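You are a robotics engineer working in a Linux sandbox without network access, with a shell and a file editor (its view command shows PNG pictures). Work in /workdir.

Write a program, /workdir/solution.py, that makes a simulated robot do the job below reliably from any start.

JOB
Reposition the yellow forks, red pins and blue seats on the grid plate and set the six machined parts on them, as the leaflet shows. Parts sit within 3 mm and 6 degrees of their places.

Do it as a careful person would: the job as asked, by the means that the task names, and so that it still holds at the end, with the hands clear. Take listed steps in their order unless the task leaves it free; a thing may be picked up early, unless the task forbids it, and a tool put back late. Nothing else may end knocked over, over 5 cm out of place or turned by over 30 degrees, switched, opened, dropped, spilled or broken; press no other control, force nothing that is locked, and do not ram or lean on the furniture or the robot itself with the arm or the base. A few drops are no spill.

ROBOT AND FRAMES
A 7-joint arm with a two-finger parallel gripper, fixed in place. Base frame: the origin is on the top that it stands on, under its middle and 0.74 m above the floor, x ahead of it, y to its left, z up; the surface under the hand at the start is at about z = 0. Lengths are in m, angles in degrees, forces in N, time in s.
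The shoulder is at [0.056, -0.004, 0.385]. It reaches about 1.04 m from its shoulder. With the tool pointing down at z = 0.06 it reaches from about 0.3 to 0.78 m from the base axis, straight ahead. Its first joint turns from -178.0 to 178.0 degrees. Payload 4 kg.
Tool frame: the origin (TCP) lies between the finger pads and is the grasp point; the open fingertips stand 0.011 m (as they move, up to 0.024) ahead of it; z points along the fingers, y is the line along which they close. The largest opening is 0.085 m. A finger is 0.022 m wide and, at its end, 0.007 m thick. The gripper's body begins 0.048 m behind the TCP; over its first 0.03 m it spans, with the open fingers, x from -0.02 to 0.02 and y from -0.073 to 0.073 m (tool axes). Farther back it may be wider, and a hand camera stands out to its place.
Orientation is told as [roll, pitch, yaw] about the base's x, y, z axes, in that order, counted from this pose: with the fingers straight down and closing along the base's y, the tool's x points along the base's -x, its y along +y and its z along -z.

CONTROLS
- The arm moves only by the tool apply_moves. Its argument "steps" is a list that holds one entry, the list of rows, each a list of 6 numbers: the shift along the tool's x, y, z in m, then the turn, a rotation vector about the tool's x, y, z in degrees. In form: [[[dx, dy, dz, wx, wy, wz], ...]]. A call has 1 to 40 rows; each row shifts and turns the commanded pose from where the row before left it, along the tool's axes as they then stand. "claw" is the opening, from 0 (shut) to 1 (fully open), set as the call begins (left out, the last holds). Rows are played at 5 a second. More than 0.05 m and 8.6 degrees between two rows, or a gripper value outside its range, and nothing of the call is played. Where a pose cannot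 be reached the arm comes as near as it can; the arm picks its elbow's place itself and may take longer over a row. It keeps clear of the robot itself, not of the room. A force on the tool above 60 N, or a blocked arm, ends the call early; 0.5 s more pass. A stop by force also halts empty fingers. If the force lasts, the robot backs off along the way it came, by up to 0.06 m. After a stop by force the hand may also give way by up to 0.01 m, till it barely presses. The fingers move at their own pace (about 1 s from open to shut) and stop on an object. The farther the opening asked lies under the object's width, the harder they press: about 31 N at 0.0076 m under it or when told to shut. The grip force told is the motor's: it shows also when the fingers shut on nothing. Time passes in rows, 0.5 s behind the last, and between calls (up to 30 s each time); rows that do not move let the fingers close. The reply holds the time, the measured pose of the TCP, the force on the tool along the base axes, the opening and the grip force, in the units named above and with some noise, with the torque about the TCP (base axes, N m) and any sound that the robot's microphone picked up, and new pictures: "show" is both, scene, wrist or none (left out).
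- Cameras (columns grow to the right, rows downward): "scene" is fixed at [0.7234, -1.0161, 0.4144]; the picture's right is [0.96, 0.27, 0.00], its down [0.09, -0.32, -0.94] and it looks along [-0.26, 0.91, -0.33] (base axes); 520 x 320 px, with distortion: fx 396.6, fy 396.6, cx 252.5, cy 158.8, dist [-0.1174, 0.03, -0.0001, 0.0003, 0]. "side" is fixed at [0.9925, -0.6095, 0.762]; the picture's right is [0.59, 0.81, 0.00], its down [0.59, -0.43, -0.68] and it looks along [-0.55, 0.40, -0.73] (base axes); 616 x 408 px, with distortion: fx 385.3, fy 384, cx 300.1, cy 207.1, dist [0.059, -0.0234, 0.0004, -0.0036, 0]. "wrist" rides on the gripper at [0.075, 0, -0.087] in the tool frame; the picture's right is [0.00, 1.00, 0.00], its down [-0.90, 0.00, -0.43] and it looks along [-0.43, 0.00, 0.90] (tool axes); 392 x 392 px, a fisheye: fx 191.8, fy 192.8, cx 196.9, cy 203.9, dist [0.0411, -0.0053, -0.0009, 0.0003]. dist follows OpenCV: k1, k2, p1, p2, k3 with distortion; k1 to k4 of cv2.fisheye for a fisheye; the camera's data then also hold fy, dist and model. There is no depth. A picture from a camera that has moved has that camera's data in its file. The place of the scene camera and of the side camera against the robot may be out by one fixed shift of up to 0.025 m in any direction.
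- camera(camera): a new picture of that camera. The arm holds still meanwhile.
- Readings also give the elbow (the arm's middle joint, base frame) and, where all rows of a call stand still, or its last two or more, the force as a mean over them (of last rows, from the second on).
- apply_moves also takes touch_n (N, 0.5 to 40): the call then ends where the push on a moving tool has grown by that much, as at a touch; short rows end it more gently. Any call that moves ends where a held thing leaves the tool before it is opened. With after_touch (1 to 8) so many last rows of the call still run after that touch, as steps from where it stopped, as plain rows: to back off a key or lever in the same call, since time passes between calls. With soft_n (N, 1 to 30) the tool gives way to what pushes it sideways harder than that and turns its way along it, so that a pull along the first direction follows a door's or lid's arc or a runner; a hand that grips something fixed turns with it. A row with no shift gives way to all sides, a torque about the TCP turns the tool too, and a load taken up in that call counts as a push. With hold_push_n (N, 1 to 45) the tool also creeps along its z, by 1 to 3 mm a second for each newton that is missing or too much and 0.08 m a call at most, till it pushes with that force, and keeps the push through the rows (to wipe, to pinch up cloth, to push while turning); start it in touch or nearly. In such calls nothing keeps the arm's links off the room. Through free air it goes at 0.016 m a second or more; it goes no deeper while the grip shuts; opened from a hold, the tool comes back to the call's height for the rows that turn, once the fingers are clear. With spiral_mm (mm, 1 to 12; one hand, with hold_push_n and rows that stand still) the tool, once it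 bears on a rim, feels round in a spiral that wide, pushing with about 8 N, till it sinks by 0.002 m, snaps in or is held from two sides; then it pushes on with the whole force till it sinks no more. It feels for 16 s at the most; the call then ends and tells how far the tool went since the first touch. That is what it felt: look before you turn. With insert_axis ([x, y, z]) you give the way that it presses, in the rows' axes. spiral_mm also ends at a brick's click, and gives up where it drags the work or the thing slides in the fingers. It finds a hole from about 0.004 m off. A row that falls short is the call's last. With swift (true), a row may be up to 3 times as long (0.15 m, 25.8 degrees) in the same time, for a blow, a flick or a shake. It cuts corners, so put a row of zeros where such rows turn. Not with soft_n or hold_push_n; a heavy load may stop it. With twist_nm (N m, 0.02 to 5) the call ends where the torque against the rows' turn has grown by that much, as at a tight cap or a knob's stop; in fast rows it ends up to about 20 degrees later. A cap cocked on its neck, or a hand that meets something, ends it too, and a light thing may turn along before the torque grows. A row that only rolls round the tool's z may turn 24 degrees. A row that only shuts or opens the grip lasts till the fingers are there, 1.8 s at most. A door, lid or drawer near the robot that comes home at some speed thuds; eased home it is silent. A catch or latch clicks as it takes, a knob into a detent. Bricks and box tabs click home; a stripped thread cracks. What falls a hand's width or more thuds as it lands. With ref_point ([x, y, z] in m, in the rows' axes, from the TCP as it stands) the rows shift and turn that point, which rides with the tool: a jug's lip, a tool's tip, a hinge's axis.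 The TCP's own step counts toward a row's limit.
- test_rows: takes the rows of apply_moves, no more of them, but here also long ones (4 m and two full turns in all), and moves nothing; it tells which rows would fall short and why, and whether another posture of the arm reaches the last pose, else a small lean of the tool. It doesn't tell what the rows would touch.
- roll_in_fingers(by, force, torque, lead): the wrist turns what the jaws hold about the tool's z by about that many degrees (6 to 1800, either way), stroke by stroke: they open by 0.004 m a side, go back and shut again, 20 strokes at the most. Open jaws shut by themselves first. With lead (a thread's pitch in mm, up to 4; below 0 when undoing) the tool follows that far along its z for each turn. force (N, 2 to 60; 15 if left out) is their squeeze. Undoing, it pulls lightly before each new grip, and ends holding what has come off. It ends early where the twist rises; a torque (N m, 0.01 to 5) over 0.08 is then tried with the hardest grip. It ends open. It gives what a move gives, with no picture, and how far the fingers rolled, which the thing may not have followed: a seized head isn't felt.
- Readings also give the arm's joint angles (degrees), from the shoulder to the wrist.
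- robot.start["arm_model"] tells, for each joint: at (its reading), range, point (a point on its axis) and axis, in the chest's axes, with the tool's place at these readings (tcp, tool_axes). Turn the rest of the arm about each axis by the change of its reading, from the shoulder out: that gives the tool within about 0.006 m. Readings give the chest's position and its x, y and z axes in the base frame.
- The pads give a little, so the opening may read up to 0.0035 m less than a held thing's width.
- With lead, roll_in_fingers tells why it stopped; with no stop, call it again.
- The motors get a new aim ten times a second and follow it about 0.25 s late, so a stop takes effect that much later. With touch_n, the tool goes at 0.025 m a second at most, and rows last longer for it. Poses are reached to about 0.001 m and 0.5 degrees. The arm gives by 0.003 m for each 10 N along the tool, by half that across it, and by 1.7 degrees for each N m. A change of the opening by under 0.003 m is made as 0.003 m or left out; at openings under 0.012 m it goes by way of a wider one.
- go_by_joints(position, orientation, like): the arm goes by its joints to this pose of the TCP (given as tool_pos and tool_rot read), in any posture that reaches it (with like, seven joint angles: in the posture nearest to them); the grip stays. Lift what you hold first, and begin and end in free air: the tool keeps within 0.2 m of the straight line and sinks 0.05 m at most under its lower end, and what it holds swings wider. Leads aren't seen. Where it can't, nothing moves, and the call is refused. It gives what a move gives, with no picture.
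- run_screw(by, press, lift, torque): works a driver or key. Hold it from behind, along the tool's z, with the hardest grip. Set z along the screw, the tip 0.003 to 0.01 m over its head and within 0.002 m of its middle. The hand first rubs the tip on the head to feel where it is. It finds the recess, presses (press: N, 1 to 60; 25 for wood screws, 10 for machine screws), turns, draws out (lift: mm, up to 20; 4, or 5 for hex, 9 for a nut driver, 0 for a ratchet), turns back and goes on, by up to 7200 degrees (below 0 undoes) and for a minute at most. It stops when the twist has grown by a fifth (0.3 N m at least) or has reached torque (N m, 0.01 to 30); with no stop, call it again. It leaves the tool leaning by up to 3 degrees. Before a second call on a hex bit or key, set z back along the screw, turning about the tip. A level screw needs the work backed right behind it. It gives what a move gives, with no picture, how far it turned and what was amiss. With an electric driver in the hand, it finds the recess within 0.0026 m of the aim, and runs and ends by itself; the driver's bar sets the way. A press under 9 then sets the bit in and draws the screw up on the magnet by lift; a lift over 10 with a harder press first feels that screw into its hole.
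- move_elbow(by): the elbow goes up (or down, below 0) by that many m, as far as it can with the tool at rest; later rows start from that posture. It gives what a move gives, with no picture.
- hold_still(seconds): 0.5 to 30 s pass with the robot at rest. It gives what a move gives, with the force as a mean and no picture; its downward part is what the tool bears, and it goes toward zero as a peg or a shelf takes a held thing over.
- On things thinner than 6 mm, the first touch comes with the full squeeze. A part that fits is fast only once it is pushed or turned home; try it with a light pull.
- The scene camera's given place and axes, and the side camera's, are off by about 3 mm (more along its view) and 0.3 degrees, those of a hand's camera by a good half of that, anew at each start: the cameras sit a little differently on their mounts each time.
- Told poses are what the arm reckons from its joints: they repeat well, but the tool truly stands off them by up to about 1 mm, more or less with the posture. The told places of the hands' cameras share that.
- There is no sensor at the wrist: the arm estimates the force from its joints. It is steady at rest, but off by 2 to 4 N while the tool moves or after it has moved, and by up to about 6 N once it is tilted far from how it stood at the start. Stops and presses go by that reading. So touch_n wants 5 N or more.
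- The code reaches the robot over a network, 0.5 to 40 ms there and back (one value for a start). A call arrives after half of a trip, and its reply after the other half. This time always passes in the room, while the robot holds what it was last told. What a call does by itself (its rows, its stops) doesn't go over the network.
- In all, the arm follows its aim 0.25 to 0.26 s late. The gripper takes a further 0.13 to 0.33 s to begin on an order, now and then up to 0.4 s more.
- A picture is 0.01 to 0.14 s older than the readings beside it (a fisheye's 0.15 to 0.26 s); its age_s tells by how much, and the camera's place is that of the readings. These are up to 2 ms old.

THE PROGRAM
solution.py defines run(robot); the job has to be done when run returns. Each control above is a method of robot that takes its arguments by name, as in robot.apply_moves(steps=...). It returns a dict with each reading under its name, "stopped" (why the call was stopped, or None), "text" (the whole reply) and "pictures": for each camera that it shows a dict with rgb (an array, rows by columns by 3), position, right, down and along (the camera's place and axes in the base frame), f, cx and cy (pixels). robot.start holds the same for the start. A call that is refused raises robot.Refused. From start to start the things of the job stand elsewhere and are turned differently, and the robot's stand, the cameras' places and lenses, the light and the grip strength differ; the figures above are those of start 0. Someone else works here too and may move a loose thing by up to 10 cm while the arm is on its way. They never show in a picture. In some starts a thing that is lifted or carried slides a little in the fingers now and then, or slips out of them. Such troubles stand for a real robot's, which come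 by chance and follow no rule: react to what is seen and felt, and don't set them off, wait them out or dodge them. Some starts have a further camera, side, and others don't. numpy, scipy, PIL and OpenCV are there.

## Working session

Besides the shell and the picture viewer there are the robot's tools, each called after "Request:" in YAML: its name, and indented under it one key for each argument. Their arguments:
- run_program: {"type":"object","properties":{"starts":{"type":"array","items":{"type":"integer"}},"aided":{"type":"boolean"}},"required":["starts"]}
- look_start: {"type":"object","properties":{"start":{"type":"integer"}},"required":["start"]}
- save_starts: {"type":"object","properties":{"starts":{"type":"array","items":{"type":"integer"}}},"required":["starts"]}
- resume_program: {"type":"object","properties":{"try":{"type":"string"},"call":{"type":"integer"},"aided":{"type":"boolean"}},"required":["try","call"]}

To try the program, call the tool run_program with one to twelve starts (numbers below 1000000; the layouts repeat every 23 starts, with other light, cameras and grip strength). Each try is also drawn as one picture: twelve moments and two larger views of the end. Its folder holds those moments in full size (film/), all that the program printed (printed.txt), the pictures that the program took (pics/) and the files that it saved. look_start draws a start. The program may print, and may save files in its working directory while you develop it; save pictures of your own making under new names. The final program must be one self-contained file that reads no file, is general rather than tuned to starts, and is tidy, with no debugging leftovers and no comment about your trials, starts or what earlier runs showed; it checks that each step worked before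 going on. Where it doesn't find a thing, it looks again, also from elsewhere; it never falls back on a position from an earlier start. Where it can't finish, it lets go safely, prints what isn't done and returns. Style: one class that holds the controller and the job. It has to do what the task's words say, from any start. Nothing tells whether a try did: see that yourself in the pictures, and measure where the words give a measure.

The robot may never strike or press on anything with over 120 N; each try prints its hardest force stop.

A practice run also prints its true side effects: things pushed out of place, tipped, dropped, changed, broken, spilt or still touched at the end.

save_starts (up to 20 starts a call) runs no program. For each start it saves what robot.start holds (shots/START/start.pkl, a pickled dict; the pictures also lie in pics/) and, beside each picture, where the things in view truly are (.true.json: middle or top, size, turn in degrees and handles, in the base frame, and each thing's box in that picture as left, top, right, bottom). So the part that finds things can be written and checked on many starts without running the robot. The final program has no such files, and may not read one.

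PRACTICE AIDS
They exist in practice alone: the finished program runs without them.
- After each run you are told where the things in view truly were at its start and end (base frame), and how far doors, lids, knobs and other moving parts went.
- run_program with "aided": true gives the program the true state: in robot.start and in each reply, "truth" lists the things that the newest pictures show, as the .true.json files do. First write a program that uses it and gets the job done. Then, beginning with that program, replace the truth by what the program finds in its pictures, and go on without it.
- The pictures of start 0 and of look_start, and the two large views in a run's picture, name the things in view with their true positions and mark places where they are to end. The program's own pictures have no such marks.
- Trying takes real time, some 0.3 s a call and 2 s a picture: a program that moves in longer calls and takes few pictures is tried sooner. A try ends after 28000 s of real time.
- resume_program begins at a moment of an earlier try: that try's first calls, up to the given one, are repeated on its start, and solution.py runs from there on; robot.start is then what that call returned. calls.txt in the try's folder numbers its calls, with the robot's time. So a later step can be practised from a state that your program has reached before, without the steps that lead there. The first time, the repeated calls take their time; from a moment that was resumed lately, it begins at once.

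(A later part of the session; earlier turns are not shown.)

```bash
cd /workdir && cat src/l_job.py
```

```text
    # -- planning

    def sits(self, thing, place, slack=1.0):
        """Whether the thing is on the place."""
        if thing.kind != place.kind:
            return False
        goals = self.plate @ place.on_plate @ symmetries(thing.kind)
        off = carry(goals, thing.shape.middle) - carry(thing.T, thing.shape.middle)
        if thing.kind in (*ROUND, "shaft"):
            axis = 0 if thing.kind == "shaft" else 2
            turned = angle_between(goals[:, :3, axis], thing.T[:3, axis])
        else:
            turned = twist(goals, thing.T)
        return bool(np.any((np.linalg.norm(off, axis=1) < 2.8 * MM * slack) & (turned < 5 * slack)))

    def is_placed(self, thing):
        return any(self.sits(thing, place) for place in self.places)

    def filled(self, place):
        return any(self.sits(thing, place) for thing in self.things)

    def stations(self, thing, places, room, without=()):
        """The stations at those of the places that no stray thing covers."""
        strays = [carry(t.T, t.shape.skin) for t in self.things
                  if not any(t is other for other in (thing, *without)) and not self.is_placed(t)]
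        strays = np.concatenate(strays or [np.full((1, 3), 9.0)]) @ [1, 1j, 0]
        stations = []
        for place in places:
            T = place.T if place.on_plate is None else self.plate @ place.on_plate
            near = strays[abs(strays - T[:2, 3] @ [1, 1j]) < 0.1]
            if abs(near[:, None] - carry(T, thing.shape.skin) @ [1, 1j, 0]).min(initial=1) > 4 * MM:
                stations.append(make_station(thing, T, room, self.bans))
                stations[-1].place = place
        return stations

    def stopovers(self, thing, room, keep_off=()):
        """Free holes and places on the bench where the thing can be left for a while."""
        holes = []
        for place in hole_places(thing.kind):
            at = carry(self.plate @ place.on_plate, thing.shape.skin)
            if room.transit[map_cells(at)].max() < PLATE_TOP + MARGINS[3] + MM:
                holes.append((abs(np.linalg.norm(at.mean(0)[:2]) - 0.48), place, at.mean(0)))
        holes = [place for _, place, at in sorted(holes, key=lambda h: h[0])
                 if all(np.linalg.norm(at - point) > 0.11 for point in keep_off)]
        ways = [way for lie, way in zip(LYING[thing.kind], thing.shape.ways) if lie in STABLE[thing.kind]]
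        bench = [Record(on_plate=None, T=shifted(T, spot), depth=0) for spot in free_spots(room, self.plate, 3, keep_off)
                 for way in ways for T in way.T[::3]]
        return holes[:30 if thing.kind == "fork" else 6] + bench

    def plan(self, thing, places, regrip=2 * REGRIP_COST, without=()):
        """The cost and the first move of the best way for a thing to one of the places.

        Stopovers are considered if the direct way costs more than regrip.
        """
        room = self.room([thing, *without])
        start = make_station(thing, thing.T, room, self.bans, self.tool)
        ends = self.stations(thing, places, room, without)
        way = cheapest_way(thing, start, [], ends)
        if way[0] > regrip and ends and np.isfinite(start.best).any():
            stops = self.stations(thing, self.stopovers(thing, room), room, without)
            way = min(way, cheapest_way(thing, start, stops, ends), key=lambda w: w[0])
        return way

    def plan_with_grasp(self, move):
        """A move that suits the way in which the held thing now sits, or None."""
        hold = inverse(self.grasp)[None]
        grips = Record(hold=hold, heads=hold, width=np.array([move.width]), cost=np.zeros(1), family=np.zeros(1, int))
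        thing = Record(kind=self.held.kind, shape=Record(**{**vars(self.held.shape), "grips": grips}))
        room = self.room()
        for places in ([move.place], self.stopovers(thing, room)):
            ends = self.stations(thing, places, room, [self.held])
            cost, new = cheapest_way(thing, in_the_hand(self.tool @ self.grasp), [], ends)
            if new is not None:
                return new
        return None

    def blockers(self, thing, places):
        """Stray things without which there would be a way for the thing."""
        points = [carry(thing.T, thing.shape.middle)] + [(self.plate @ place.on_plate)[:3, 3] for place in places]
        gaps = [(min(np.linalg.norm(carry(t.T, t.shape.skin) - point, axis=1).min() for point in points), t)
                for t in self.things if t is not thing and not self.is_placed(t)]
        near = [t for gap, t in sorted(gaps, key=lambda g: g[0]) if gap < 0.17]
        if not near or self.plan(thing, places, without=near)[1] is None:
            return []
        for other in near[::-1]:
            fewer = [t for t in near if t is not other]
            if self.plan(thing, places, without=fewer)[1] is not None:
                near = fewer
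        return near

    # -- handling

    def pick(self, thing, move):
        """Grips the thing from the pose over it and lifts it clear."""
        near = move.pick @ pose(p=-14 * MM * Z)
        self.glide([move.pick @ pose(p=-BACK_OFF * Z), near], step=0.012, claw=move.opening / MAX_OPENING)
        self.glide([move.pick], step=0.005, touch_n=10)
        tool = self.tool
        if self.is_at(move.pick, 3.5 * MM, 3):
            self.open_to(0)
        if not -4.5 * MM < self.opening - move.width < 3 * MM:
            self.bans.append(move.pick)
            self.withdraw(move.opening)
            raise Trouble(f"the grip on the {thing.kind} failed")
        off = carry(inverse(move.pick), tool[:3, 3]) * [1, 0, 1]
        self.held, self.grasp, self.picked = thing, inverse(move.hold @ pose(p=off)), tool
        self.glide([shifted(self.tool, 18 * MM * Z)], step=0.01)
        rise = np.concatenate([carry(shifted(self.tool, h * Z), self.load_points()) for h in (0.02, 0.04, 0.06, 0.09)])
        if stand_distance(rise).min() < 6 * MM:
            self.glide([self.tool @ pose(p=-BACK_OFF * Z)], step=0.015)

    def withdraw(self, opening):
        """Opens the fingers and draws them back."""
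        if self.held is not None:
            self.held.T, self.held = self.tool @ self.grasp, None
        self.open_to(opening)
        self.glide([self.tool @ pose(p=-BACK_OFF * Z)], step=0.02, rest=1)

    def measure_grasp(self, view):
        """Sees how the thing sits in the fingers: as it was gripped, unless the picture says otherwise."""
        shape, T, axes = self.held.shape, self.tool @ self.grasp, self.tool[:3, :3]
        still, quality = fit_pose(shape, T, [view], (1.5, 1.5, 0.6, 0.7, 0.7, 1), axes @ self.picked[:3, :3].T, 4)
        pivot = self.tool @ pose(p=10 * MM * Z)
        starts = [shifted(pivot @ pose(turn(Y, angle)) @ inverse(pivot) @ T, -drop * Z)
                  for angle in (0, -12, 12, -25, 25) for drop in (0, 5 * MM, 10 * MM)]
        slid, rival = max((fit_pose(shape, start, [view], (4, 0.7, 4, 2, 8, 2), axes, 6) for start in starts),
                          key=lambda fit: fit[1])
        if max(quality, rival) > 0.3:
            self.grasp = inverse(self.tool) @ (slid if rival > quality + 0.12 else still)
        return quality, rival

    def aim(self, move, plate):
        """The tool's pose that sets the held thing on its place."""
        goal = move.goal if move.place.on_plate is None else plate @ inverse(self.plate) @ move.goal
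        if self.held.kind in (*ROUND, "shaft"):
            axis, play = (X, 0.1) if self.held.kind == "shaft" else (Z, 20)
            spins = pose(turn(axis, np.arange(-play, play, 0.25)))
            goal = goal @ spins[np.argmin(twist(goal @ spins, self.tool @ self.grasp))]
        return goal @ inverse(self.grasp)

    def push_home(self, home, depth):
        """Slides the held thing down onto its place.  Tells whether it got there."""
        self.glide([shifted(home, (depth + 3 * MM) * Z)], step=0.01)
        self.glide([shifted(home, (depth - 2 * MM) * Z), shifted(home, -3.5 * MM * Z)], step=0.003, touch_n=15)
        if depth and self.tool[2, 3] - home[2, 3] > 3 * MM:
            self.note(self.robot.apply_moves(steps=[[[0.0] * 6] * 5], hold_push_n=10, spiral_mm=4,
                                             insert_axis=(-self.tool[2, :3]).tolist()))
        return self.tool[2, 3] - home[2, 3] < (3 * MM if depth else 8 * MM)

    def put(self, move):
        """Carries the held thing to its place, sets it there and lets go."""
        planned, home = self.grasp, move.goal @ inverse(self.grasp)
        for _ in range(7):
            over = (move.place.depth + 12 * MM) * Z
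            if self.is_at(shifted(home, over), 0.035, 25):
                self.glide([shifted(self.tool, max(0, home[2, 3] + over[2] - self.tool[2, 3]) * Z), shifted(home, over)],
                           step=0.01, rest=1)
            else:
                self.travel(shifted(home, over))
            view = self.picture()
            self.measure_grasp(view)
            middle = self.held.shape.middle
            if np.linalg.norm(carry(planned, middle) - carry(self.grasp, middle)) > 4 * MM or twist(planned, self.grasp) > 8:
                planned, move = self.grasp, self.plan_with_grasp(move)
                if move is None:
                    break
                home = move.goal @ inverse(self.grasp)
                continue
            home = self.aim(move, plate_as_seen(view, self.plate))
            if self.is_at(shifted(home, over), 5 * MM, 5) and self.push_home(home, move.place.depth):
                if self.held.kind != "shaft":
                    self.glide([shifted(self.tool, MM * Z)])
                return self.withdraw(move.width + ROOM_TO_OPEN)
        raise Trouble(f"the {self.held.kind} did not go onto its place")

    def set_down(self):
        """Lowers the held thing onto a free spot of the bench, however it sits in the fingers."""
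        for spot in free_spots(self.room(), self.plate, 3):
            for lean in (self.tool, pose(turn(Z, heading(spot) + 90) @ DOWN)):
                at = carry(pose(lean[:3, :3]), self.load_points())
                goal = pose(lean[:3, :3], spot - at[np.argmin(at[:, 2])])
                if np.isfinite(postures(goal)[1]).any():
                    self.travel(shifted(goal, 0.025 * Z))
                    self.glide([shifted(goal, -5 * MM * Z)], step=0.004, touch_n=8)
                    return self.withdraw(self.opening + 2 * ROOM_TO_OPEN)

    def recover(self):
        """After a mishap: empties the hand, and finds what fell."""
        thing = self.held
        if thing is None:
            return
        if self.opening > 8 * MM:
            self.glide([shifted(self.tool, 0.03 * Z)], step=0.015)
            self.set_down()
            self.confirm(thing, self.picture())
        else:
            self.held, spot = None, self.tool[:3, 3]
            self.forget(thing)
            self.glide([shifted(self.tool, max(0.03, 0.13 - spot[2]) * Z)], step=0.02)
            self.open_to(MAX_OPENING)
            self.search(spot)

    # -- the job

    def bring(self, thing, places):
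        """Makes the first move of the thing's way to one of the places.  Tells whether there is a way."""
        seen = False
        for _ in range(5):
            move = self.plan(thing, places, REGRIP_COST * (2 if thing is not self.last else 5))[1]
            if move is None:
                return False
            hover = move.pick @ pose(p=-BACK_OFF * Z)
            if seen and self.is_at(hover, 15 * MM, 16):
                self.pick(thing, move)
                self.put(move)
                self.last = thing
                self.confirm(thing, self.squared(self.picture()))
                break
            try:
                self.travel(hover, claw=move.opening / MAX_OPENING)
            except Trouble:
                self.bans.append(move.pick)
                raise
            view = self.picture()
            seen = self.confirm(thing, view)
            if not seen:
                break
            for other in self.review([view]):
                self.search(carry(other.T, other.shape.middle), [view])
                return True
        return True

    def make_way(self, thing, places):
        """Moves a stray thing that is in the way, or else looks at the thing more closely."""
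        middle = carry(thing.T, thing.shape.middle)
        if thing is not self.studied:
            self.studied, self.bans = thing, []
            self.forget(thing)
            return self.search(middle)
        busy = [middle] + [(self.plate @ place.on_plate)[:3, 3] for place in self.places]
        for other in self.blockers(thing, places):
            if self.bring(other, self.stopovers(other, self.room([other]), busy)):
                return
        raise Trouble(f"no grip was found for the {thing.kind}")

    def advance(self, places):
        """Does the next thing toward filling the places."""
        spare = [t for t in self.things if t.kind == places[0].kind and not self.is_placed(t)]
        if not spare:
            return self.search(self.plate[:3, 3])
        costs = np.array([self.plan(thing, places, np.inf)[0] for thing in spare])
        # Awkward things go first, while the plate is still empty round their places.
        order = np.argsort(np.where(costs < 2 * REGRIP_COST, -costs, -np.inf))
        order = sorted(order, key=lambda k: spare[k] is not self.last)
        if not any(self.bring(spare[k], places) for k in order):
            self.make_way(spare[order[0]], places)

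    def open_places(self):
        """The unfilled places of the first step that isn't done."""
        unfilled = ([p for p in step if not self.filled(p)] for step in self.steps)
        return next((places for places in unfilled if places), [])

    def fill_places(self):
        tries = {}
        while places := self.open_places():
            name = places[0].kind, len(places)
            tries[name] = tries.get(name, 0) + 1
            if tries[name] > 12:
                raise Trouble(f"the {places[0].kind} would not go on")
            try:
                self.recover() if self.held else self.advance(places)
            except Trouble as trouble:
                print(f"Trying again: {trouble}.")

    def inspect(self):
        """Looks once more at the machined parts; each can only lie right if what bears it does."""
        views = [self.look_at(carry(self.plate, [x, y, 0.02]), 0.22) for x, y in ((-0.09, -0.01), (0.12, 0.05))]
        views = [self.squared(view) for view in views if view is not None]
        for thing in [t for t in self.things if t.kind not in PEGGED]:
            middle = carry(thing.T, thing.shape.middle)
            near = self.clear_views(thing, views)
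            if not near or not self.is_placed(fit := self.refit(thing, near[:1])) or fit.quality < 0.45:
                view = self.look_at(middle, 0.17, unlike=near)
                if view is not None:
                    self.confirm(thing, self.squared(view))

    def leave(self):
        """Lets go of whatever is in the hand and lifts the hand clear."""
        for _ in range(3):
            try:
                self.recover()
                return self.glide([shifted(self.tool, max(0, 0.2 - self.tool[2, 3]) * Z)], claw=1.0)
            except Trouble as trouble:
                print(f"While letting go: {trouble}.")

    def do_job(self):
        try:
            self.take_stock()
            for _ in range(3):
                self.fill_places()
                self.inspect()
                if not self.open_places():
                    break
        except Trouble as trouble:
            print(f"Stopping: {trouble}.")
        self.leave()
        undone = [p for p in self.places if not self.filled(p)]
        print("Not done: " + ", ".join(f"{p.kind} at {'-'.join(p.holes)}" for p in undone) if undone else "All is in place.")
```

```bash
cd /workdir && cat src/a_head.py src/g_arm.py src/h_plan.py
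```

```text
"""Sets up the fixture plate as its leaflet shows.

Every thing is found by fitting its shape to the hand camera's pictures.  A
grip is chosen that suits both where the thing lies and where it belongs; if
there is none, the thing is first set down somewhere handier.  The thing in the
hand and the plate's holes are measured in one picture just before it goes in,
and every step is checked by eye before the next.  Poses are 4 x 4 matrices in
the base frame, lengths are in metres.
"""
import functools
import itertools
from types import SimpleNamespace as Record

import cv2
import numpy as np
from scipy.optimize import least_squares
from scipy.spatial.transform import Rotation

MM = 0.001
X, Y, Z = np.eye(3)
DOWN = np.diag([-1.0, 1.0, -1.0])


# ---------------------------------------------------------------- geometry

def unit(v):
    v = np.asarray(v, float)
    return v / (np.linalg.norm(v, axis=-1, keepdims=True) + 1e-12)


def turn(axis, degrees):
    """Rotation matrix (or a stack of them) about an axis."""
    a = np.radians(degrees)[..., None, None]
    K = np.cross(np.eye(3), unit(axis))
    return np.eye(3) + np.sin(a) * K + (1 - np.cos(a)) * (K @ K)


def pose(R=np.eye(3), p=(0, 0, 0)):
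    R, p = np.asarray(R, float), np.asarray(p, float)
    T = np.zeros(np.broadcast_shapes(R.shape[:-2], p.shape[:-1]) + (4, 4))
    T[..., :3, :3], T[..., :3, 3], T[..., 3, 3] = R, p, 1
    return T


def inverse(T):
    R = np.swapaxes(T[..., :3, :3], -1, -2)
    return pose(R, -(R @ T[..., :3, 3:])[..., 0])


def carry(T, points):
    """The points (n x 3) moved by a pose, or by each of a stack of poses."""
    points = np.asarray(points, float)
    if T.ndim == 2:
        return points @ T[:3, :3].T + T[:3, 3]
    if points.ndim == 1:
        return T[..., :3, :3] @ points + T[..., :3, 3]
    return points @ np.swapaxes(T[..., :3, :3], -1, -2) + T[..., None, :3, 3]


def shifted(T, by):
    return pose(T[..., :3, :3], T[..., :3, 3] + by)


def small_pose(x):
    """The pose given by a shift and a rotation vector."""
    return pose(Rotation.from_rotvec(x[3:6]).as_matrix(), x[:3])


def rotation_vector(R):
    return Rotation.from_matrix(R).as_rotvec()


def angle_between(a, b):
    return np.degrees(np.arccos(np.clip(np.sum(unit(a) * unit(b), -1), -1, 1)))


def twist(A, B):
    """The angle by which two poses differ."""
    return np.degrees(np.arccos(np.clip((np.sum(A[..., :3, :3] * B[..., :3, :3], (-1, -2)) - 1) / 2, -1, 1)))


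def heading(v):
    return np.degrees(np.arctan2(v[..., 1], v[..., 0]))


def wrap(degrees):
    return (degrees + 180) % 360 - 180


# ---------------------------------------------------------------- arm and hand

SHOULDER = np.array([0.06, 0.0, 0.3848])
UPPER_ARM, FOREARM, WRIST_TO_TCP = 0.4208, 0.3144, 0.3095
HALF_TURN = np.diag([-1.0, -1.0, 1.0])
MAX_OPENING = 85 * MM


def forward(q):
    """Tool pose, elbow and wrist for joint angles whose third is zero."""
    swing = turn(Z, q[..., 0])
    forearm = swing @ turn(Y, q[..., 1] + q[..., 3])
    elbow = SHOULDER + UPPER_ARM * (swing @ turn(Y, q[..., 1]))[..., 2]
    wrist = elbow + FOREARM * forearm[..., 2]
    R = forearm @ turn(Z, -q[..., 4]) @ turn(Y, q[..., 5]) @ turn(Z, -q[..., 6]) @ HALF_TURN
    return pose(R, wrist + WRIST_TO_TCP * R[..., 2]), elbow, wrist


def postures(T):
    """The two elbow-up postures (n x 2 x 7) for tool poses, and how strained each is."""
    T = T.reshape(-1, 4, 4)
    w = T[:, :3, 3] - WRIST_TO_TCP * T[:, :3, 2] - SHOULDER
    cosine = (np.sum(w * w, 1) - UPPER_ARM ** 2 - FOREARM ** 2) / (2 * UPPER_ARM * FOREARM)
    bend = np.arccos(np.clip(cosine, -1, 1))
    out = np.hypot(w[:, 0], w[:, 1])
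    lean = np.arctan2(out, w[:, 2]) - np.arctan2(FOREARM * np.sin(bend), UPPER_ARM + FOREARM * np.cos(bend))
    M = turn(Y, -np.degrees(lean + bend)) @ turn(Z, -heading(w)) @ T[:, :3, :3] @ HALF_TURN
    q = np.degrees(np.stack([np.arctan2(w[:, 1], w[:, 0]), lean, 0 * bend, bend, -np.arctan2(M[:, 1, 2], M[:, 0, 2]),
                             np.arccos(np.clip(M[:, 2, 2], -1, 1)), -np.arctan2(M[:, 2, 1], -M[:, 2, 0])], 1))
    q = np.stack([q, wrap(q * [1, 1, 1, 1, 1, -1, 1] + [0, 0, 0, 0, 180, 0, 180])], 1)
    a = abs(q)
    spare = np.min([150 - a[..., 0], 120 - a[..., 1], a[..., 3] - 12, 142 - a[..., 3],
                    167 - a[..., 4], 113 - a[..., 5], 167 - a[..., 6]], 0)
    strain = np.clip(1 - spare / 15, 0, 1) + 0.8 * np.clip(1 - a[..., 5] / 22, 0, 1)
    return q, np.where((spare > 0) & (out > 0.12)[:, None], strain, np.inf)


def tip_reach(width):
    """How far the fingertips stand ahead of the TCP at an opening."""
    return 11 * MM + 0.95 * (np.sqrt(0.0571 ** 2 - (width / 2 - 0.0049) ** 2) - 0.043)


def hand_boxes(width):
    """The hand as boxes in the tool frame: two corners and a spacing for points on it."""
    w, tip = width / 2 / MM, tip_reach(width) / MM
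    finger = [((-11, w, tip - 6), (11, w + 7.5, tip), 6), ((-11, w, tip - 38), (11, w + 13.5, tip - 6), 8),
              ((-19, w + 2, -50), (19, w + 32, tip - 36), 10), ((-19, 0, -100), (19, max(w + 31, 68), -48), 12)]
    mirrored = [((a[0], -b[1], a[2]), (b[0], -a[1], b[2]), s) for a, b, s in finger]
    body = [((-34, -34, -165), (34, 34, -100), 14), ((-56, -17, -127), (38, 17, -86), 14),
            ((63, -16, -122), (97, 16, -85), 12), ((36, -46, -172), (81, 46, -136), 16)]
    return [(np.array(a) * MM, np.array(b) * MM, s * MM) for a, b, s in finger + mirrored + body]


@functools.lru_cache(64)
def hand_points(width, boxes=range(12)):
    """Points all over the hand's surface."""
    points = []
    for low, high, spacing in (hand_boxes(width)[k] for k in boxes):
        axes = [np.linspace(a, b, int(np.ceil((b - a) / spacing)) + 1) for a, b in zip(low, high)]
        cells = np.stack(np.meshgrid(*axes), -1).reshape(-1, 3)
        points.append(cells[np.any(np.isclose(cells, low) | np.isclose(cells, high), 1)])
    return np.concatenate(points)


def behind_box(eye, points, low, high):
    """Whether the line from the eye to each point passes through a box."""
    way = points - eye
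    way = np.where(abs(way) < 1e-9, 1e-9, way)
    a, b = (low - eye) / way, (high - eye) / way
    enter, leave = np.minimum(a, b).max(-1), np.maximum(a, b).min(-1)
    return (enter < leave) & (enter < 1) & (leave > 0)


# ---------------------------------------------------------------- the room

PLATFORM = np.array([[-0.09, -0.135, 0.068], [0.125, 0.235, 0.1]])
COLUMNS = [((0, 0), 0.115, 0.07), ((-0.05, 0.185), 0.035, 2.0), (SHOULDER[:2], 0.06, 0.45)]
STAND_BOXES = [PLATFORM] + [np.array([[x - r, y - r, 0.07], [x + r, y + r, top]]) for (x, y), r, top in COLUMNS[1:]]
CELL, MAP_CORNER, MAP_SIZE = 2 * MM, np.array([-0.5, -1.0]), (1000, 900)
MARGINS, FLOOR_GAP = np.array([2, 5, 10, 24]) * MM, 1.2 * MM


def stand_distance(points):
    """How far the points are from the robot's own stand."""
    gap = np.linalg.norm(np.maximum(np.maximum(PLATFORM[0] - points, points - PLATFORM[1]), 0), axis=-1)
    for middle, radius, top in COLUMNS:
        aside = np.hypot(points[..., 0] - middle[0], points[..., 1] - middle[1]) - radius
        gap = np.minimum(gap, np.maximum(aside, points[..., 2] - top))
    return gap


def map_cells(points):
    cells = ((points[..., :2] - MAP_CORNER) / CELL + 0.5).astype(np.int32)
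    return np.clip(cells[..., 1], 0, MAP_SIZE[0] - 1), np.clip(cells[..., 0], 0, MAP_SIZE[1] - 1)


def map_grid(z=0.0):
    return level_grid(*[MAP_CORNER[k] + CELL * np.arange(MAP_SIZE[1 - k]) for k in (0, 1)], z)


def widened(heights, by):
    if by > 6 * CELL:
        coarse = cv2.dilate(heights, np.ones((4, 4), np.uint8), anchor=(0, 0))[::4, ::4]
        return np.kron(widened(coarse, by / 4) if by <= 24 * CELL else widened(widened(coarse, by / 8), by / 8),
                       np.ones((4, 4), np.float32))
    return cv2.dilate(heights, cv2.getStructuringElement(cv2.MORPH_ELLIPSE, (2 * round(by / CELL) + 1,) * 2))


def make_room(floor, walls, solids):
    """Height maps of all that is in the way, with growing margins round it."""
    tops = walls.copy()
    for points in solids:
        np.maximum.at(tops, map_cells(points), points[:, 2].astype(np.float32))
    tops[tops <= 0] = -1
    layers = [np.maximum(widened(floor, min(m, 4 * MM)) + FLOOR_GAP, widened(tops, m) + m) for m in MARGINS[:3]]
    both = np.maximum(tops, floor)
    return Record(floor=floor, tops=both, layers=np.stack(layers, -1).astype(np.float32),
                  transit=widened(both, MARGINS[3]) + MARGINS[3], arm=widened(both, 0.056) + 0.05)


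def crowding(room, points):
    """How tightly sets of points (n x m x 3) pass what is in the way: 0 if freely, inf if not at all."""
    under = (room.layers[map_cells(points)] > points[..., 2:]).any(1)
    cost = np.where(under[:, 0], np.inf, under[:, 1] * 1.5 + under[:, 2] * 0.5)
    near = np.isfinite(cost) & (points[..., 0].min(1) < PLATFORM[1, 0] + 0.03)
    gap = stand_distance(points[near]).min(1, initial=1)
    cost[near] += np.where(gap < 5 * MM, np.inf, 2 * np.clip(1 - gap / 0.025, 0, 1))
    return cost


def arm_clear(room, q):
    """Whether the arm's links, in each posture, keep off the room and the stand."""
    T, elbow, wrist = forward(q)
    flange = carry(T, [0, 0, -0.19])
    points = np.concatenate([np.linspace(a, b, 5, axis=-2) for a, b in ((elbow, wrist), (wrist, flange))], -2)
    return ((room.arm[map_cells(points)] < points[..., 2]) & (stand_distance(points) > 0.06)).all(-1)


def way_clear(room, qa, qb, points):
    """Whether the hand's points and the arm pass freely as the joints go from qa to qb."""
    q = np.linspace(qa, qb, 2 + int(abs(qb - qa).max() / 2.5))
    at = carry(forward(q)[0], points)
    return bool(np.all(room.transit[map_cells(at)] < at[..., 2]) and stand_distance(at).min() > 0.02
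                and arm_clear(room, q).all())


# ---------------------------------------------------------------- choosing grips
# Faces to grip (mm): closing direction, width, middle, half the contact's size
# along one direction in the pads' plane and across it, and a cost.

FACES = {"fork": [(s * X, 68, (0, 15.2, 47), Z, 21, 6.5, 0) for s in (1, -1)]
         + [(s * Y, 13.7, (0, 15.2, 44), Z, 8, 30, 0) for s in (1, -1)]
         + [(s * Y, 13.7, (x, 15.2, 56), Z, 16, 10, 1) for s in (1, -1) for x in (-22, 22)]
         + [(s * X, 80, (0, 4.2, 17.6), Y, 17, 4.5, 3) for s in (1, -1)],
         "pin": [(Y, 23.7, (0, 0, 20.6), Z, 7.4, 0, 0)] + [(s * Z, 46.5, (0, 0, 23.5), X, 2, 2, 3) for s in (1, -1)],
         "seat": [(Y, 37.8, (0, 0, 24), Z, 11, 0, 0)],
         "shaft": [(Y, 27.7, (0, 0, 0), X, 34, 0, 0), (Z, 24, (0, 0, 0), X, 34, 6.5, 0),
                   (Y, 27.7, (22, 0, 0), X, 12, 0, 1), (Z, 24, (22, 0, 0), X, 12, 6.5, 1)],
         "pillow block": [(Y, 32, (0, 0, 26), Z, 17, 18, 0), (X, 36, (0, 0, 24), Z, 10, 15, 0)],
         "tie bar": [(Y, 21.8, (0, 0, 7.5), X, 34, 7, 0), (Z, 15, (0, 0, 7.5), X, 34, 10, 0),
                     (Y, 21.8, (32, 0, 7.5), X, 20, 7, 1), (Z, 15, (32, 0, 7.5), X, 20, 10, 1)],
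         **dict.fromkeys(ROUND[2:], [(Y, 34, (0, 0, 34.1), Z, 4.4, 0, 0), (Y, 28, (0, 0, 15), Z, 14, 0, 2)]
                         + [(s * Z, 38.6, (0, 0, 19.3), X, 9, 9, 2) for s in (1, -1)])}
BACK_OFF, REGRIP_COST = 55 * MM, 3.0
ROOM_TO_OPEN, LEAST_ROOM = 10 * MM, 4.5 * MM


def make_grips(kind, shape):
    """All sound grips on the thing: the tool's pose in its frame, the width and a cost.

    Grips that differ only by a shift of the pads are one family.
    """
    holds, widths, costs, families = [], [], [], []
    for number, (closing, width, middle, along, long, wide, extra) in enumerate(FACES[kind]):
        width, middle, step = width * MM, np.array(middle) * MM, 4 if extra else 2 if kind in ROUND else 3
        patch = level_grid(np.linspace(-long, long, 21), np.linspace(-wide, wide, 5), 0).reshape(-1, 3) * MM
        patch = middle + patch @ [along, np.cross(closing, along), closing]
        R = turn(closing, np.arange(0, 360, 7.5)) @ np.stack([np.cross(closing, along), closing, along], 1)
        tip, side = tip_reach(width), 12 if wide or long > 10 else 8
        offsets = level_grid(np.arange(-side, side + 1, step), np.arange(-6, 22, step), 0)[..., [0, 2, 1]] * MM - tip * Z
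        hold = pose(R[:, None, None], middle + np.einsum("aij,dxj->adxi", R, offsets))
        at = carry(inverse(hold), patch)
        share = soft(np.minimum(11 * MM - abs(at[..., 0]), 18 * MM - abs(at[..., 2] - tip + 18 * MM)), 0.5 * MM, MM) + 1e-9
        centre = np.average(at, -2, np.broadcast_to(share[..., None], at.shape))
        firm = np.average(np.linalg.norm(at - centre[..., None, :], axis=-1), -1, share) * (share.sum(-1) > 4)
        firm = np.minimum(firm / min(firm.max(), 5.5 * MM), 1)
        margin = np.minimum(14 * MM - abs(centre[..., 0]), tip - centre[..., 2])
        lever = np.linalg.norm((carry(inverse(hold), shape.inner.mean(0)) - centre)[..., ::2], axis=-1)
        cost = 3 * (1 - firm) + 1.5 * np.clip(1 - margin / (12 * MM), 0, 1) + lever / 0.05 + extra
        sound = (firm > 0.45) & (margin > 3 * MM)
        sound[sound] = touch(shape, hold[sound], swept_hand(min(width + ROOM_TO_OPEN, MAX_OPENING))) < -2 * MM
        cost[~sound] = np.inf
        sound[:, 1:] &= cost[:, 1:] < np.minimum.accumulate(cost, 1)[:, :-1] - 0.02
        holds.append(hold[sound]), costs.append(cost[sound]), widths.append(np.full(sound.sum(), width))
        families.append(np.nonzero(sound)[0] + number * len(R))
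    hold, width, cost, family = map(np.concatenate, (holds, widths, costs, families))
    _, family = np.unique(family, return_inverse=True)
    heads = [np.argmin(np.where(family == f, cost, np.inf)) for f in range(family.max() + 1)]
    return Record(hold=hold, width=width, cost=cost, family=family, heads=hold[heads])


def swept_hand(width):
    """Points on the inner side of the open hand, at its place and on the way there."""
    points = hand_points(width, range(8))
    points = points[(abs(points[:, 1]) < width / 2 + 8 * MM) & (points[:, 2] > -55 * MM)]
    return np.concatenate([points, points[points[:, 2] > 0] - 0.03 * Z])


def touch(shape, tools, points):
    """How deep the hand's points reach into the thing, for tool poses in its frame."""
    return depth_in(shape, carry(tools, points)).max(1, initial=-1)


def symmetries(kind, step=15):
    """The turns that leave the thing looking the same."""
    if kind in ROUND:
        return pose(turn(Z, np.arange(0, 360, step)))
    if kind == "fork":
        return np.eye(4)[None]
    rolls = pose(turn(X, np.arange(0, 360, 60) if kind == "shaft" else np.zeros(1)))
    if kind == "tie bar":
        rolls = np.array([np.eye(4), pose(turn(X, 180), 15 * MM * Z)])
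    return np.concatenate([rolls, pose(turn(Z, 180)) @ rolls])


def make_station(thing, T, room, bans, hand=None):
    """A pose of the thing, with a first estimate of what each grip costs there.

    Where the thing is picked up (hand is then the hand's present pose, and
    grips like it are preferred) the fingers may come in barely open, or askew
    if it lies loose, since they turn it as they close.  Grips like a ban are barred.
    """
    grips, same = thing.shape.grips, symmetries(thing.kind)
    if thing.kind in ROUND and abs(T[2, 2]) < 0.5:
        same = pose(turn(Z, np.degrees(np.arctan2(T[2, 1], T[2, 0])))) @ same
    styles = [(0, ROOM_TO_OPEN, 0)] + [(0, LEAST_ROOM, 2.5)] * (hand is not None)
    under = room.floor[map_cells(carry(T, thing.shape.inner))]
    if hand is not None and under.max() == 0 and thing.kind not in ROUND:
        styles += [(skew, ROOM_TO_OPEN + abs(skew) * 0.8 * MM, abs(skew) / 8) for skew in (-12, 12, -24, 24)]
    middle = pose(p=carry(T, thing.shape.middle))
    poses = np.concatenate([middle @ pose(turn(Z, skew)) @ inverse(middle) @ T @ same for skew, _, _ in styles])
    askew, slack, extra = np.repeat(styles, len(same), 0).T
    tools = (poses @ grips.heads[:, None]).reshape(-1, 4, 4)
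    lean = angle_between(tools[:, :3, 2], -Z)
    cost = (lean / 50) ** 2 + 2 * tools[:, 2, 1] ** 2 + np.tile(extra, len(grips.heads))
    cost += np.where(lean < 80, postures(tools @ pose(p=15 * MM * Z))[1].min(1), np.inf) * 0.5
    if hand is not None:
        cost += 0.7 * np.minimum(twist(tools, hand) / 15, 1)
    for ban in bans:
        cost[(np.linalg.norm(tools[:, :3, 3] - ban[:3, 3], axis=1) < 0.04) & (twist(tools, ban) < 12)] = np.inf
    cost = cost.reshape(-1, len(poses))[grips.family]
    up = np.einsum("ek,gkj->jge", poses[:, 2], grips.hold)
    tips = up[3] + up[2] * tip_reach(grips.width)[:, None] - 11 * MM * abs(up[0]) - grips.width[:, None] / 2 * abs(up[1])
    cost[tips < under.min() + FLOOR_GAP] = np.inf
    return Record(T=T, place=None, poses=poses, askew=askew, slack=slack, room=room, cost=cost, best=cost.min(1),
                  checked=~np.isfinite(cost))


def in_the_hand(T):
    """The station of a thing that is held already."""
    return Record(poses=T[None], slack=np.zeros(1), cost=np.zeros((1, 1)), best=np.zeros(1), checked=np.ones((1, 1), bool))


def check_grips(thing, station, g, e):
    """Adds to the costs of some grips what it takes to get the hand there and away."""
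    grips, room = thing.shape.grips, station.room
    for width, slack in set(zip(grips.width[g], station.slack[e])):
        some = (grips.width[g] == width) & (station.slack[e] == slack)
        tools, opening = station.poses[e[some]] @ grips.hold[g[some]], min(width + slack, MAX_OPENING)
        q = postures(tools)[0]
        strain = np.max([postures(end)[1] for end in (tools, tools @ pose(p=-BACK_OFF * Z), shifted(tools, 0.03 * Z))], 0)
        strain = np.where(arm_clear(room, q), strain, np.inf).min(1)
        cost = np.where(np.isfinite(strain), 0.0, np.inf)
        hand = np.r_[hand_points(opening), hand_points(width, (0, 4))]
        for points in (hand[::7], hand, hand - 0.4 * BACK_OFF * Z, hand - BACK_OFF * Z):
            free = np.isfinite(cost)
            cost[free] = np.maximum(cost[free], crowding(room, carry(tools[free], points)))
        if slack > ROOM_TO_OPEN:
            free = np.nonzero(np.isfinite(cost))[0]
            turned = carry(station.poses[e[some][free]], thing.shape.skin)
            cost[free[(touch(thing.shape, inverse(station.T) @ tools[free], swept_hand(opening)) > -2 * MM)
                      | (room.tops[map_cells(turned)] > turned[..., 2] + 3 * MM).any(1)]] = np.inf
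        station.cost[g[some], e[some]] += cost + 0.5 * strain
    station.checked[g, e] = True
    tried = np.zeros((len(grips.heads), len(station.poses)))
    np.add.at(tried, (grips.family[g], e), np.where(np.isfinite(station.cost[g, e]), 0.01, 0.05))
    station.cost += tried[grips.family] * ~station.checked
    station.best = station.cost.min(1)


def cheapest_way(thing, start, stops, ends, patience=150):
    """The best series of moves from the start, by at most two stops, to one of the ends.

    Gives its cost and its first move, or (inf, None).
    """
    grips = thing.shape.grips
    stations = [start, *stops, *ends]
    first_end = 1 + len(stops)

    def leg_costs(k):
        usable = np.nonzero(np.isfinite(stations[k].best))[0]
        return np.min(np.array([s.best[usable] for s in stations]) + (stations[k].best + grips.cost)[usable], 1, initial=np.inf)

    legs = np.array([leg_costs(k) for k in range(len(stations))])
    for _ in range(patience):
        ways = [((0, k), legs[0, k]) for k in range(first_end, len(stations))]
        if stops:
            last = legs[:first_end, first_end:].argmin(1) + first_end
            rest = legs[np.arange(first_end), last][1:] + REGRIP_COST
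            k = np.argmin(legs[0, 1:first_end] + rest)
            ways.append(((0, k + 1, last[k + 1]), legs[0, k + 1] + rest[k]))
            both = legs[0, 1:first_end, None] + REGRIP_COST + legs[1:first_end, 1:first_end] + rest
            j, k = np.unravel_index(np.argmin(both), both.shape)
            ways.append(((0, j + 1, k + 1, last[k + 1]), both[j, k]))
        way, total = min(ways, key=lambda w: w[1], default=(None, np.inf))
        if not np.isfinite(total):
            break
        plan, changed = [], set()
        for a, b in zip(way, way[1:]):
            both = stations[a].best + stations[b].best + grips.cost
            g = np.argmin(both)
            plan.append((stations[a], g, stations[b]))
            for k in (a, b):
                s = stations[k]
                if not s.checked[g, np.argmin(s.cost[g])]:
                    usable = np.nonzero(np.isfinite(both))[0]
                    usable = usable[np.isfinite(s.best[usable])]
                    whole = np.where(s.checked[usable], np.inf, s.cost[usable] + (both[usable] - s.best[usable])[:, None])
                    top = np.argsort(whole, axis=None)[:min(120, np.isfinite(whole).sum())]
                    check_grips(thing, s, usable[top // whole.shape[1]], top % whole.shape[1])
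                    changed.add(k)
        if not changed:
            a, g, b = plan[0]
            i, j = np.argmin(a.cost[g]), np.argmin(b.cost[g])
            return total, Record(pick=a.poses[i] @ grips.hold[g], hold=grips.hold[g], width=grips.width[g],
                                 opening=min(grips.width[g] + a.slack[i], MAX_OPENING), goal=b.poses[j], place=b.place,
                                 legs=plan)
        for k in changed:
            legs[k] = legs[:, k] = leg_costs(k)
    return np.inf, None


# ---------------------------------------------------------------- the leaflet's steps
# Each place: what goes there, between which holes, its heading on the plate,
# the height of its origin over the plate and how far it slides home (mm).

STEPS = [[("fork", "A3 A4", -90, -13, 13), ("fork", "C3 C4", 90, -13, 13)],
         [("pin", hole, 0, -13, 13) for hole in ("A1", "B1", "C1", "D2")],
         [("seat", hole, 0, -12.7, 13) for hole in ("E4", "F3", "G4")],
         [("pillow block", "A1 B1", 0, 16, 19)], [("tie bar", "C1 D2", 45, 16, 19)],
         [("shaft", "A3 C4", 0, 45.8, 24)],
         [("brass bush", "E4", 0, 12.7, 11)], [("steel bush", "F3", 0, 12.7, 11)], [("nylon bush", "G4", 0, 12.7, 11)]]


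def make_place(kind, holes, yaw, height, depth):
    middle = np.mean([HOLES[HOLE_NAMES.index(name)] for name in holes.split()], 0)
    return Record(kind=kind, holes=holes.split(), on_plate=pose(turn(Z, yaw), middle + height * MM * Z), depth=depth * MM)


def hole_places(kind):
    """Every place in the plate's holes that a fork, a pin or a seat could take."""
    if kind != "fork":
        return [make_place(kind, name, 0, -13, 13) for name in HOLE_NAMES] * (kind in PEGGED)
    return [make_place(kind, f"{a} {b}", heading(q - p) + flip, -13, 13)
            for (a, p), (b, q) in itertools.combinations(zip(HOLE_NAMES, HOLES), 2)
            if np.linalg.norm(q - p) < 1.01 * PITCH for flip in (0, 180)]


def free_spots(room, plate, count, keep_off=()):
    """Roomy places on the bench that the hand reaches well, away from some points."""
    grid = map_grid()[::4, ::4]
    local = carry(inverse(plate), grid)[..., :2]
    free = (room.tops[::4, ::4] <= 0) & np.all((local > BENCH[0] + 0.03) & (local < BENCH[1]), -1)
    gap = cv2.distanceTransform((free & (stand_distance(grid + 0.07 * Z) > 0.05)).astype(np.uint8), cv2.DIST_L2, 5) * 4 * CELL
    merit = np.minimum(gap, 0.13) - 0.35 * abs(np.linalg.norm(grid, axis=-1) - 0.5) - (gap < 0.075)
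    for point in keep_off:
        merit -= 0.2 * (np.linalg.norm(grid - point, axis=-1) < 0.16)
    spots = []
    while len(spots) < count and merit.max() > -0.5:
        spots.append(grid[np.unravel_index(np.argmax(merit), merit.shape)])
        merit -= np.linalg.norm(grid - spots[-1], axis=-1) < 0.14
    return spots
```

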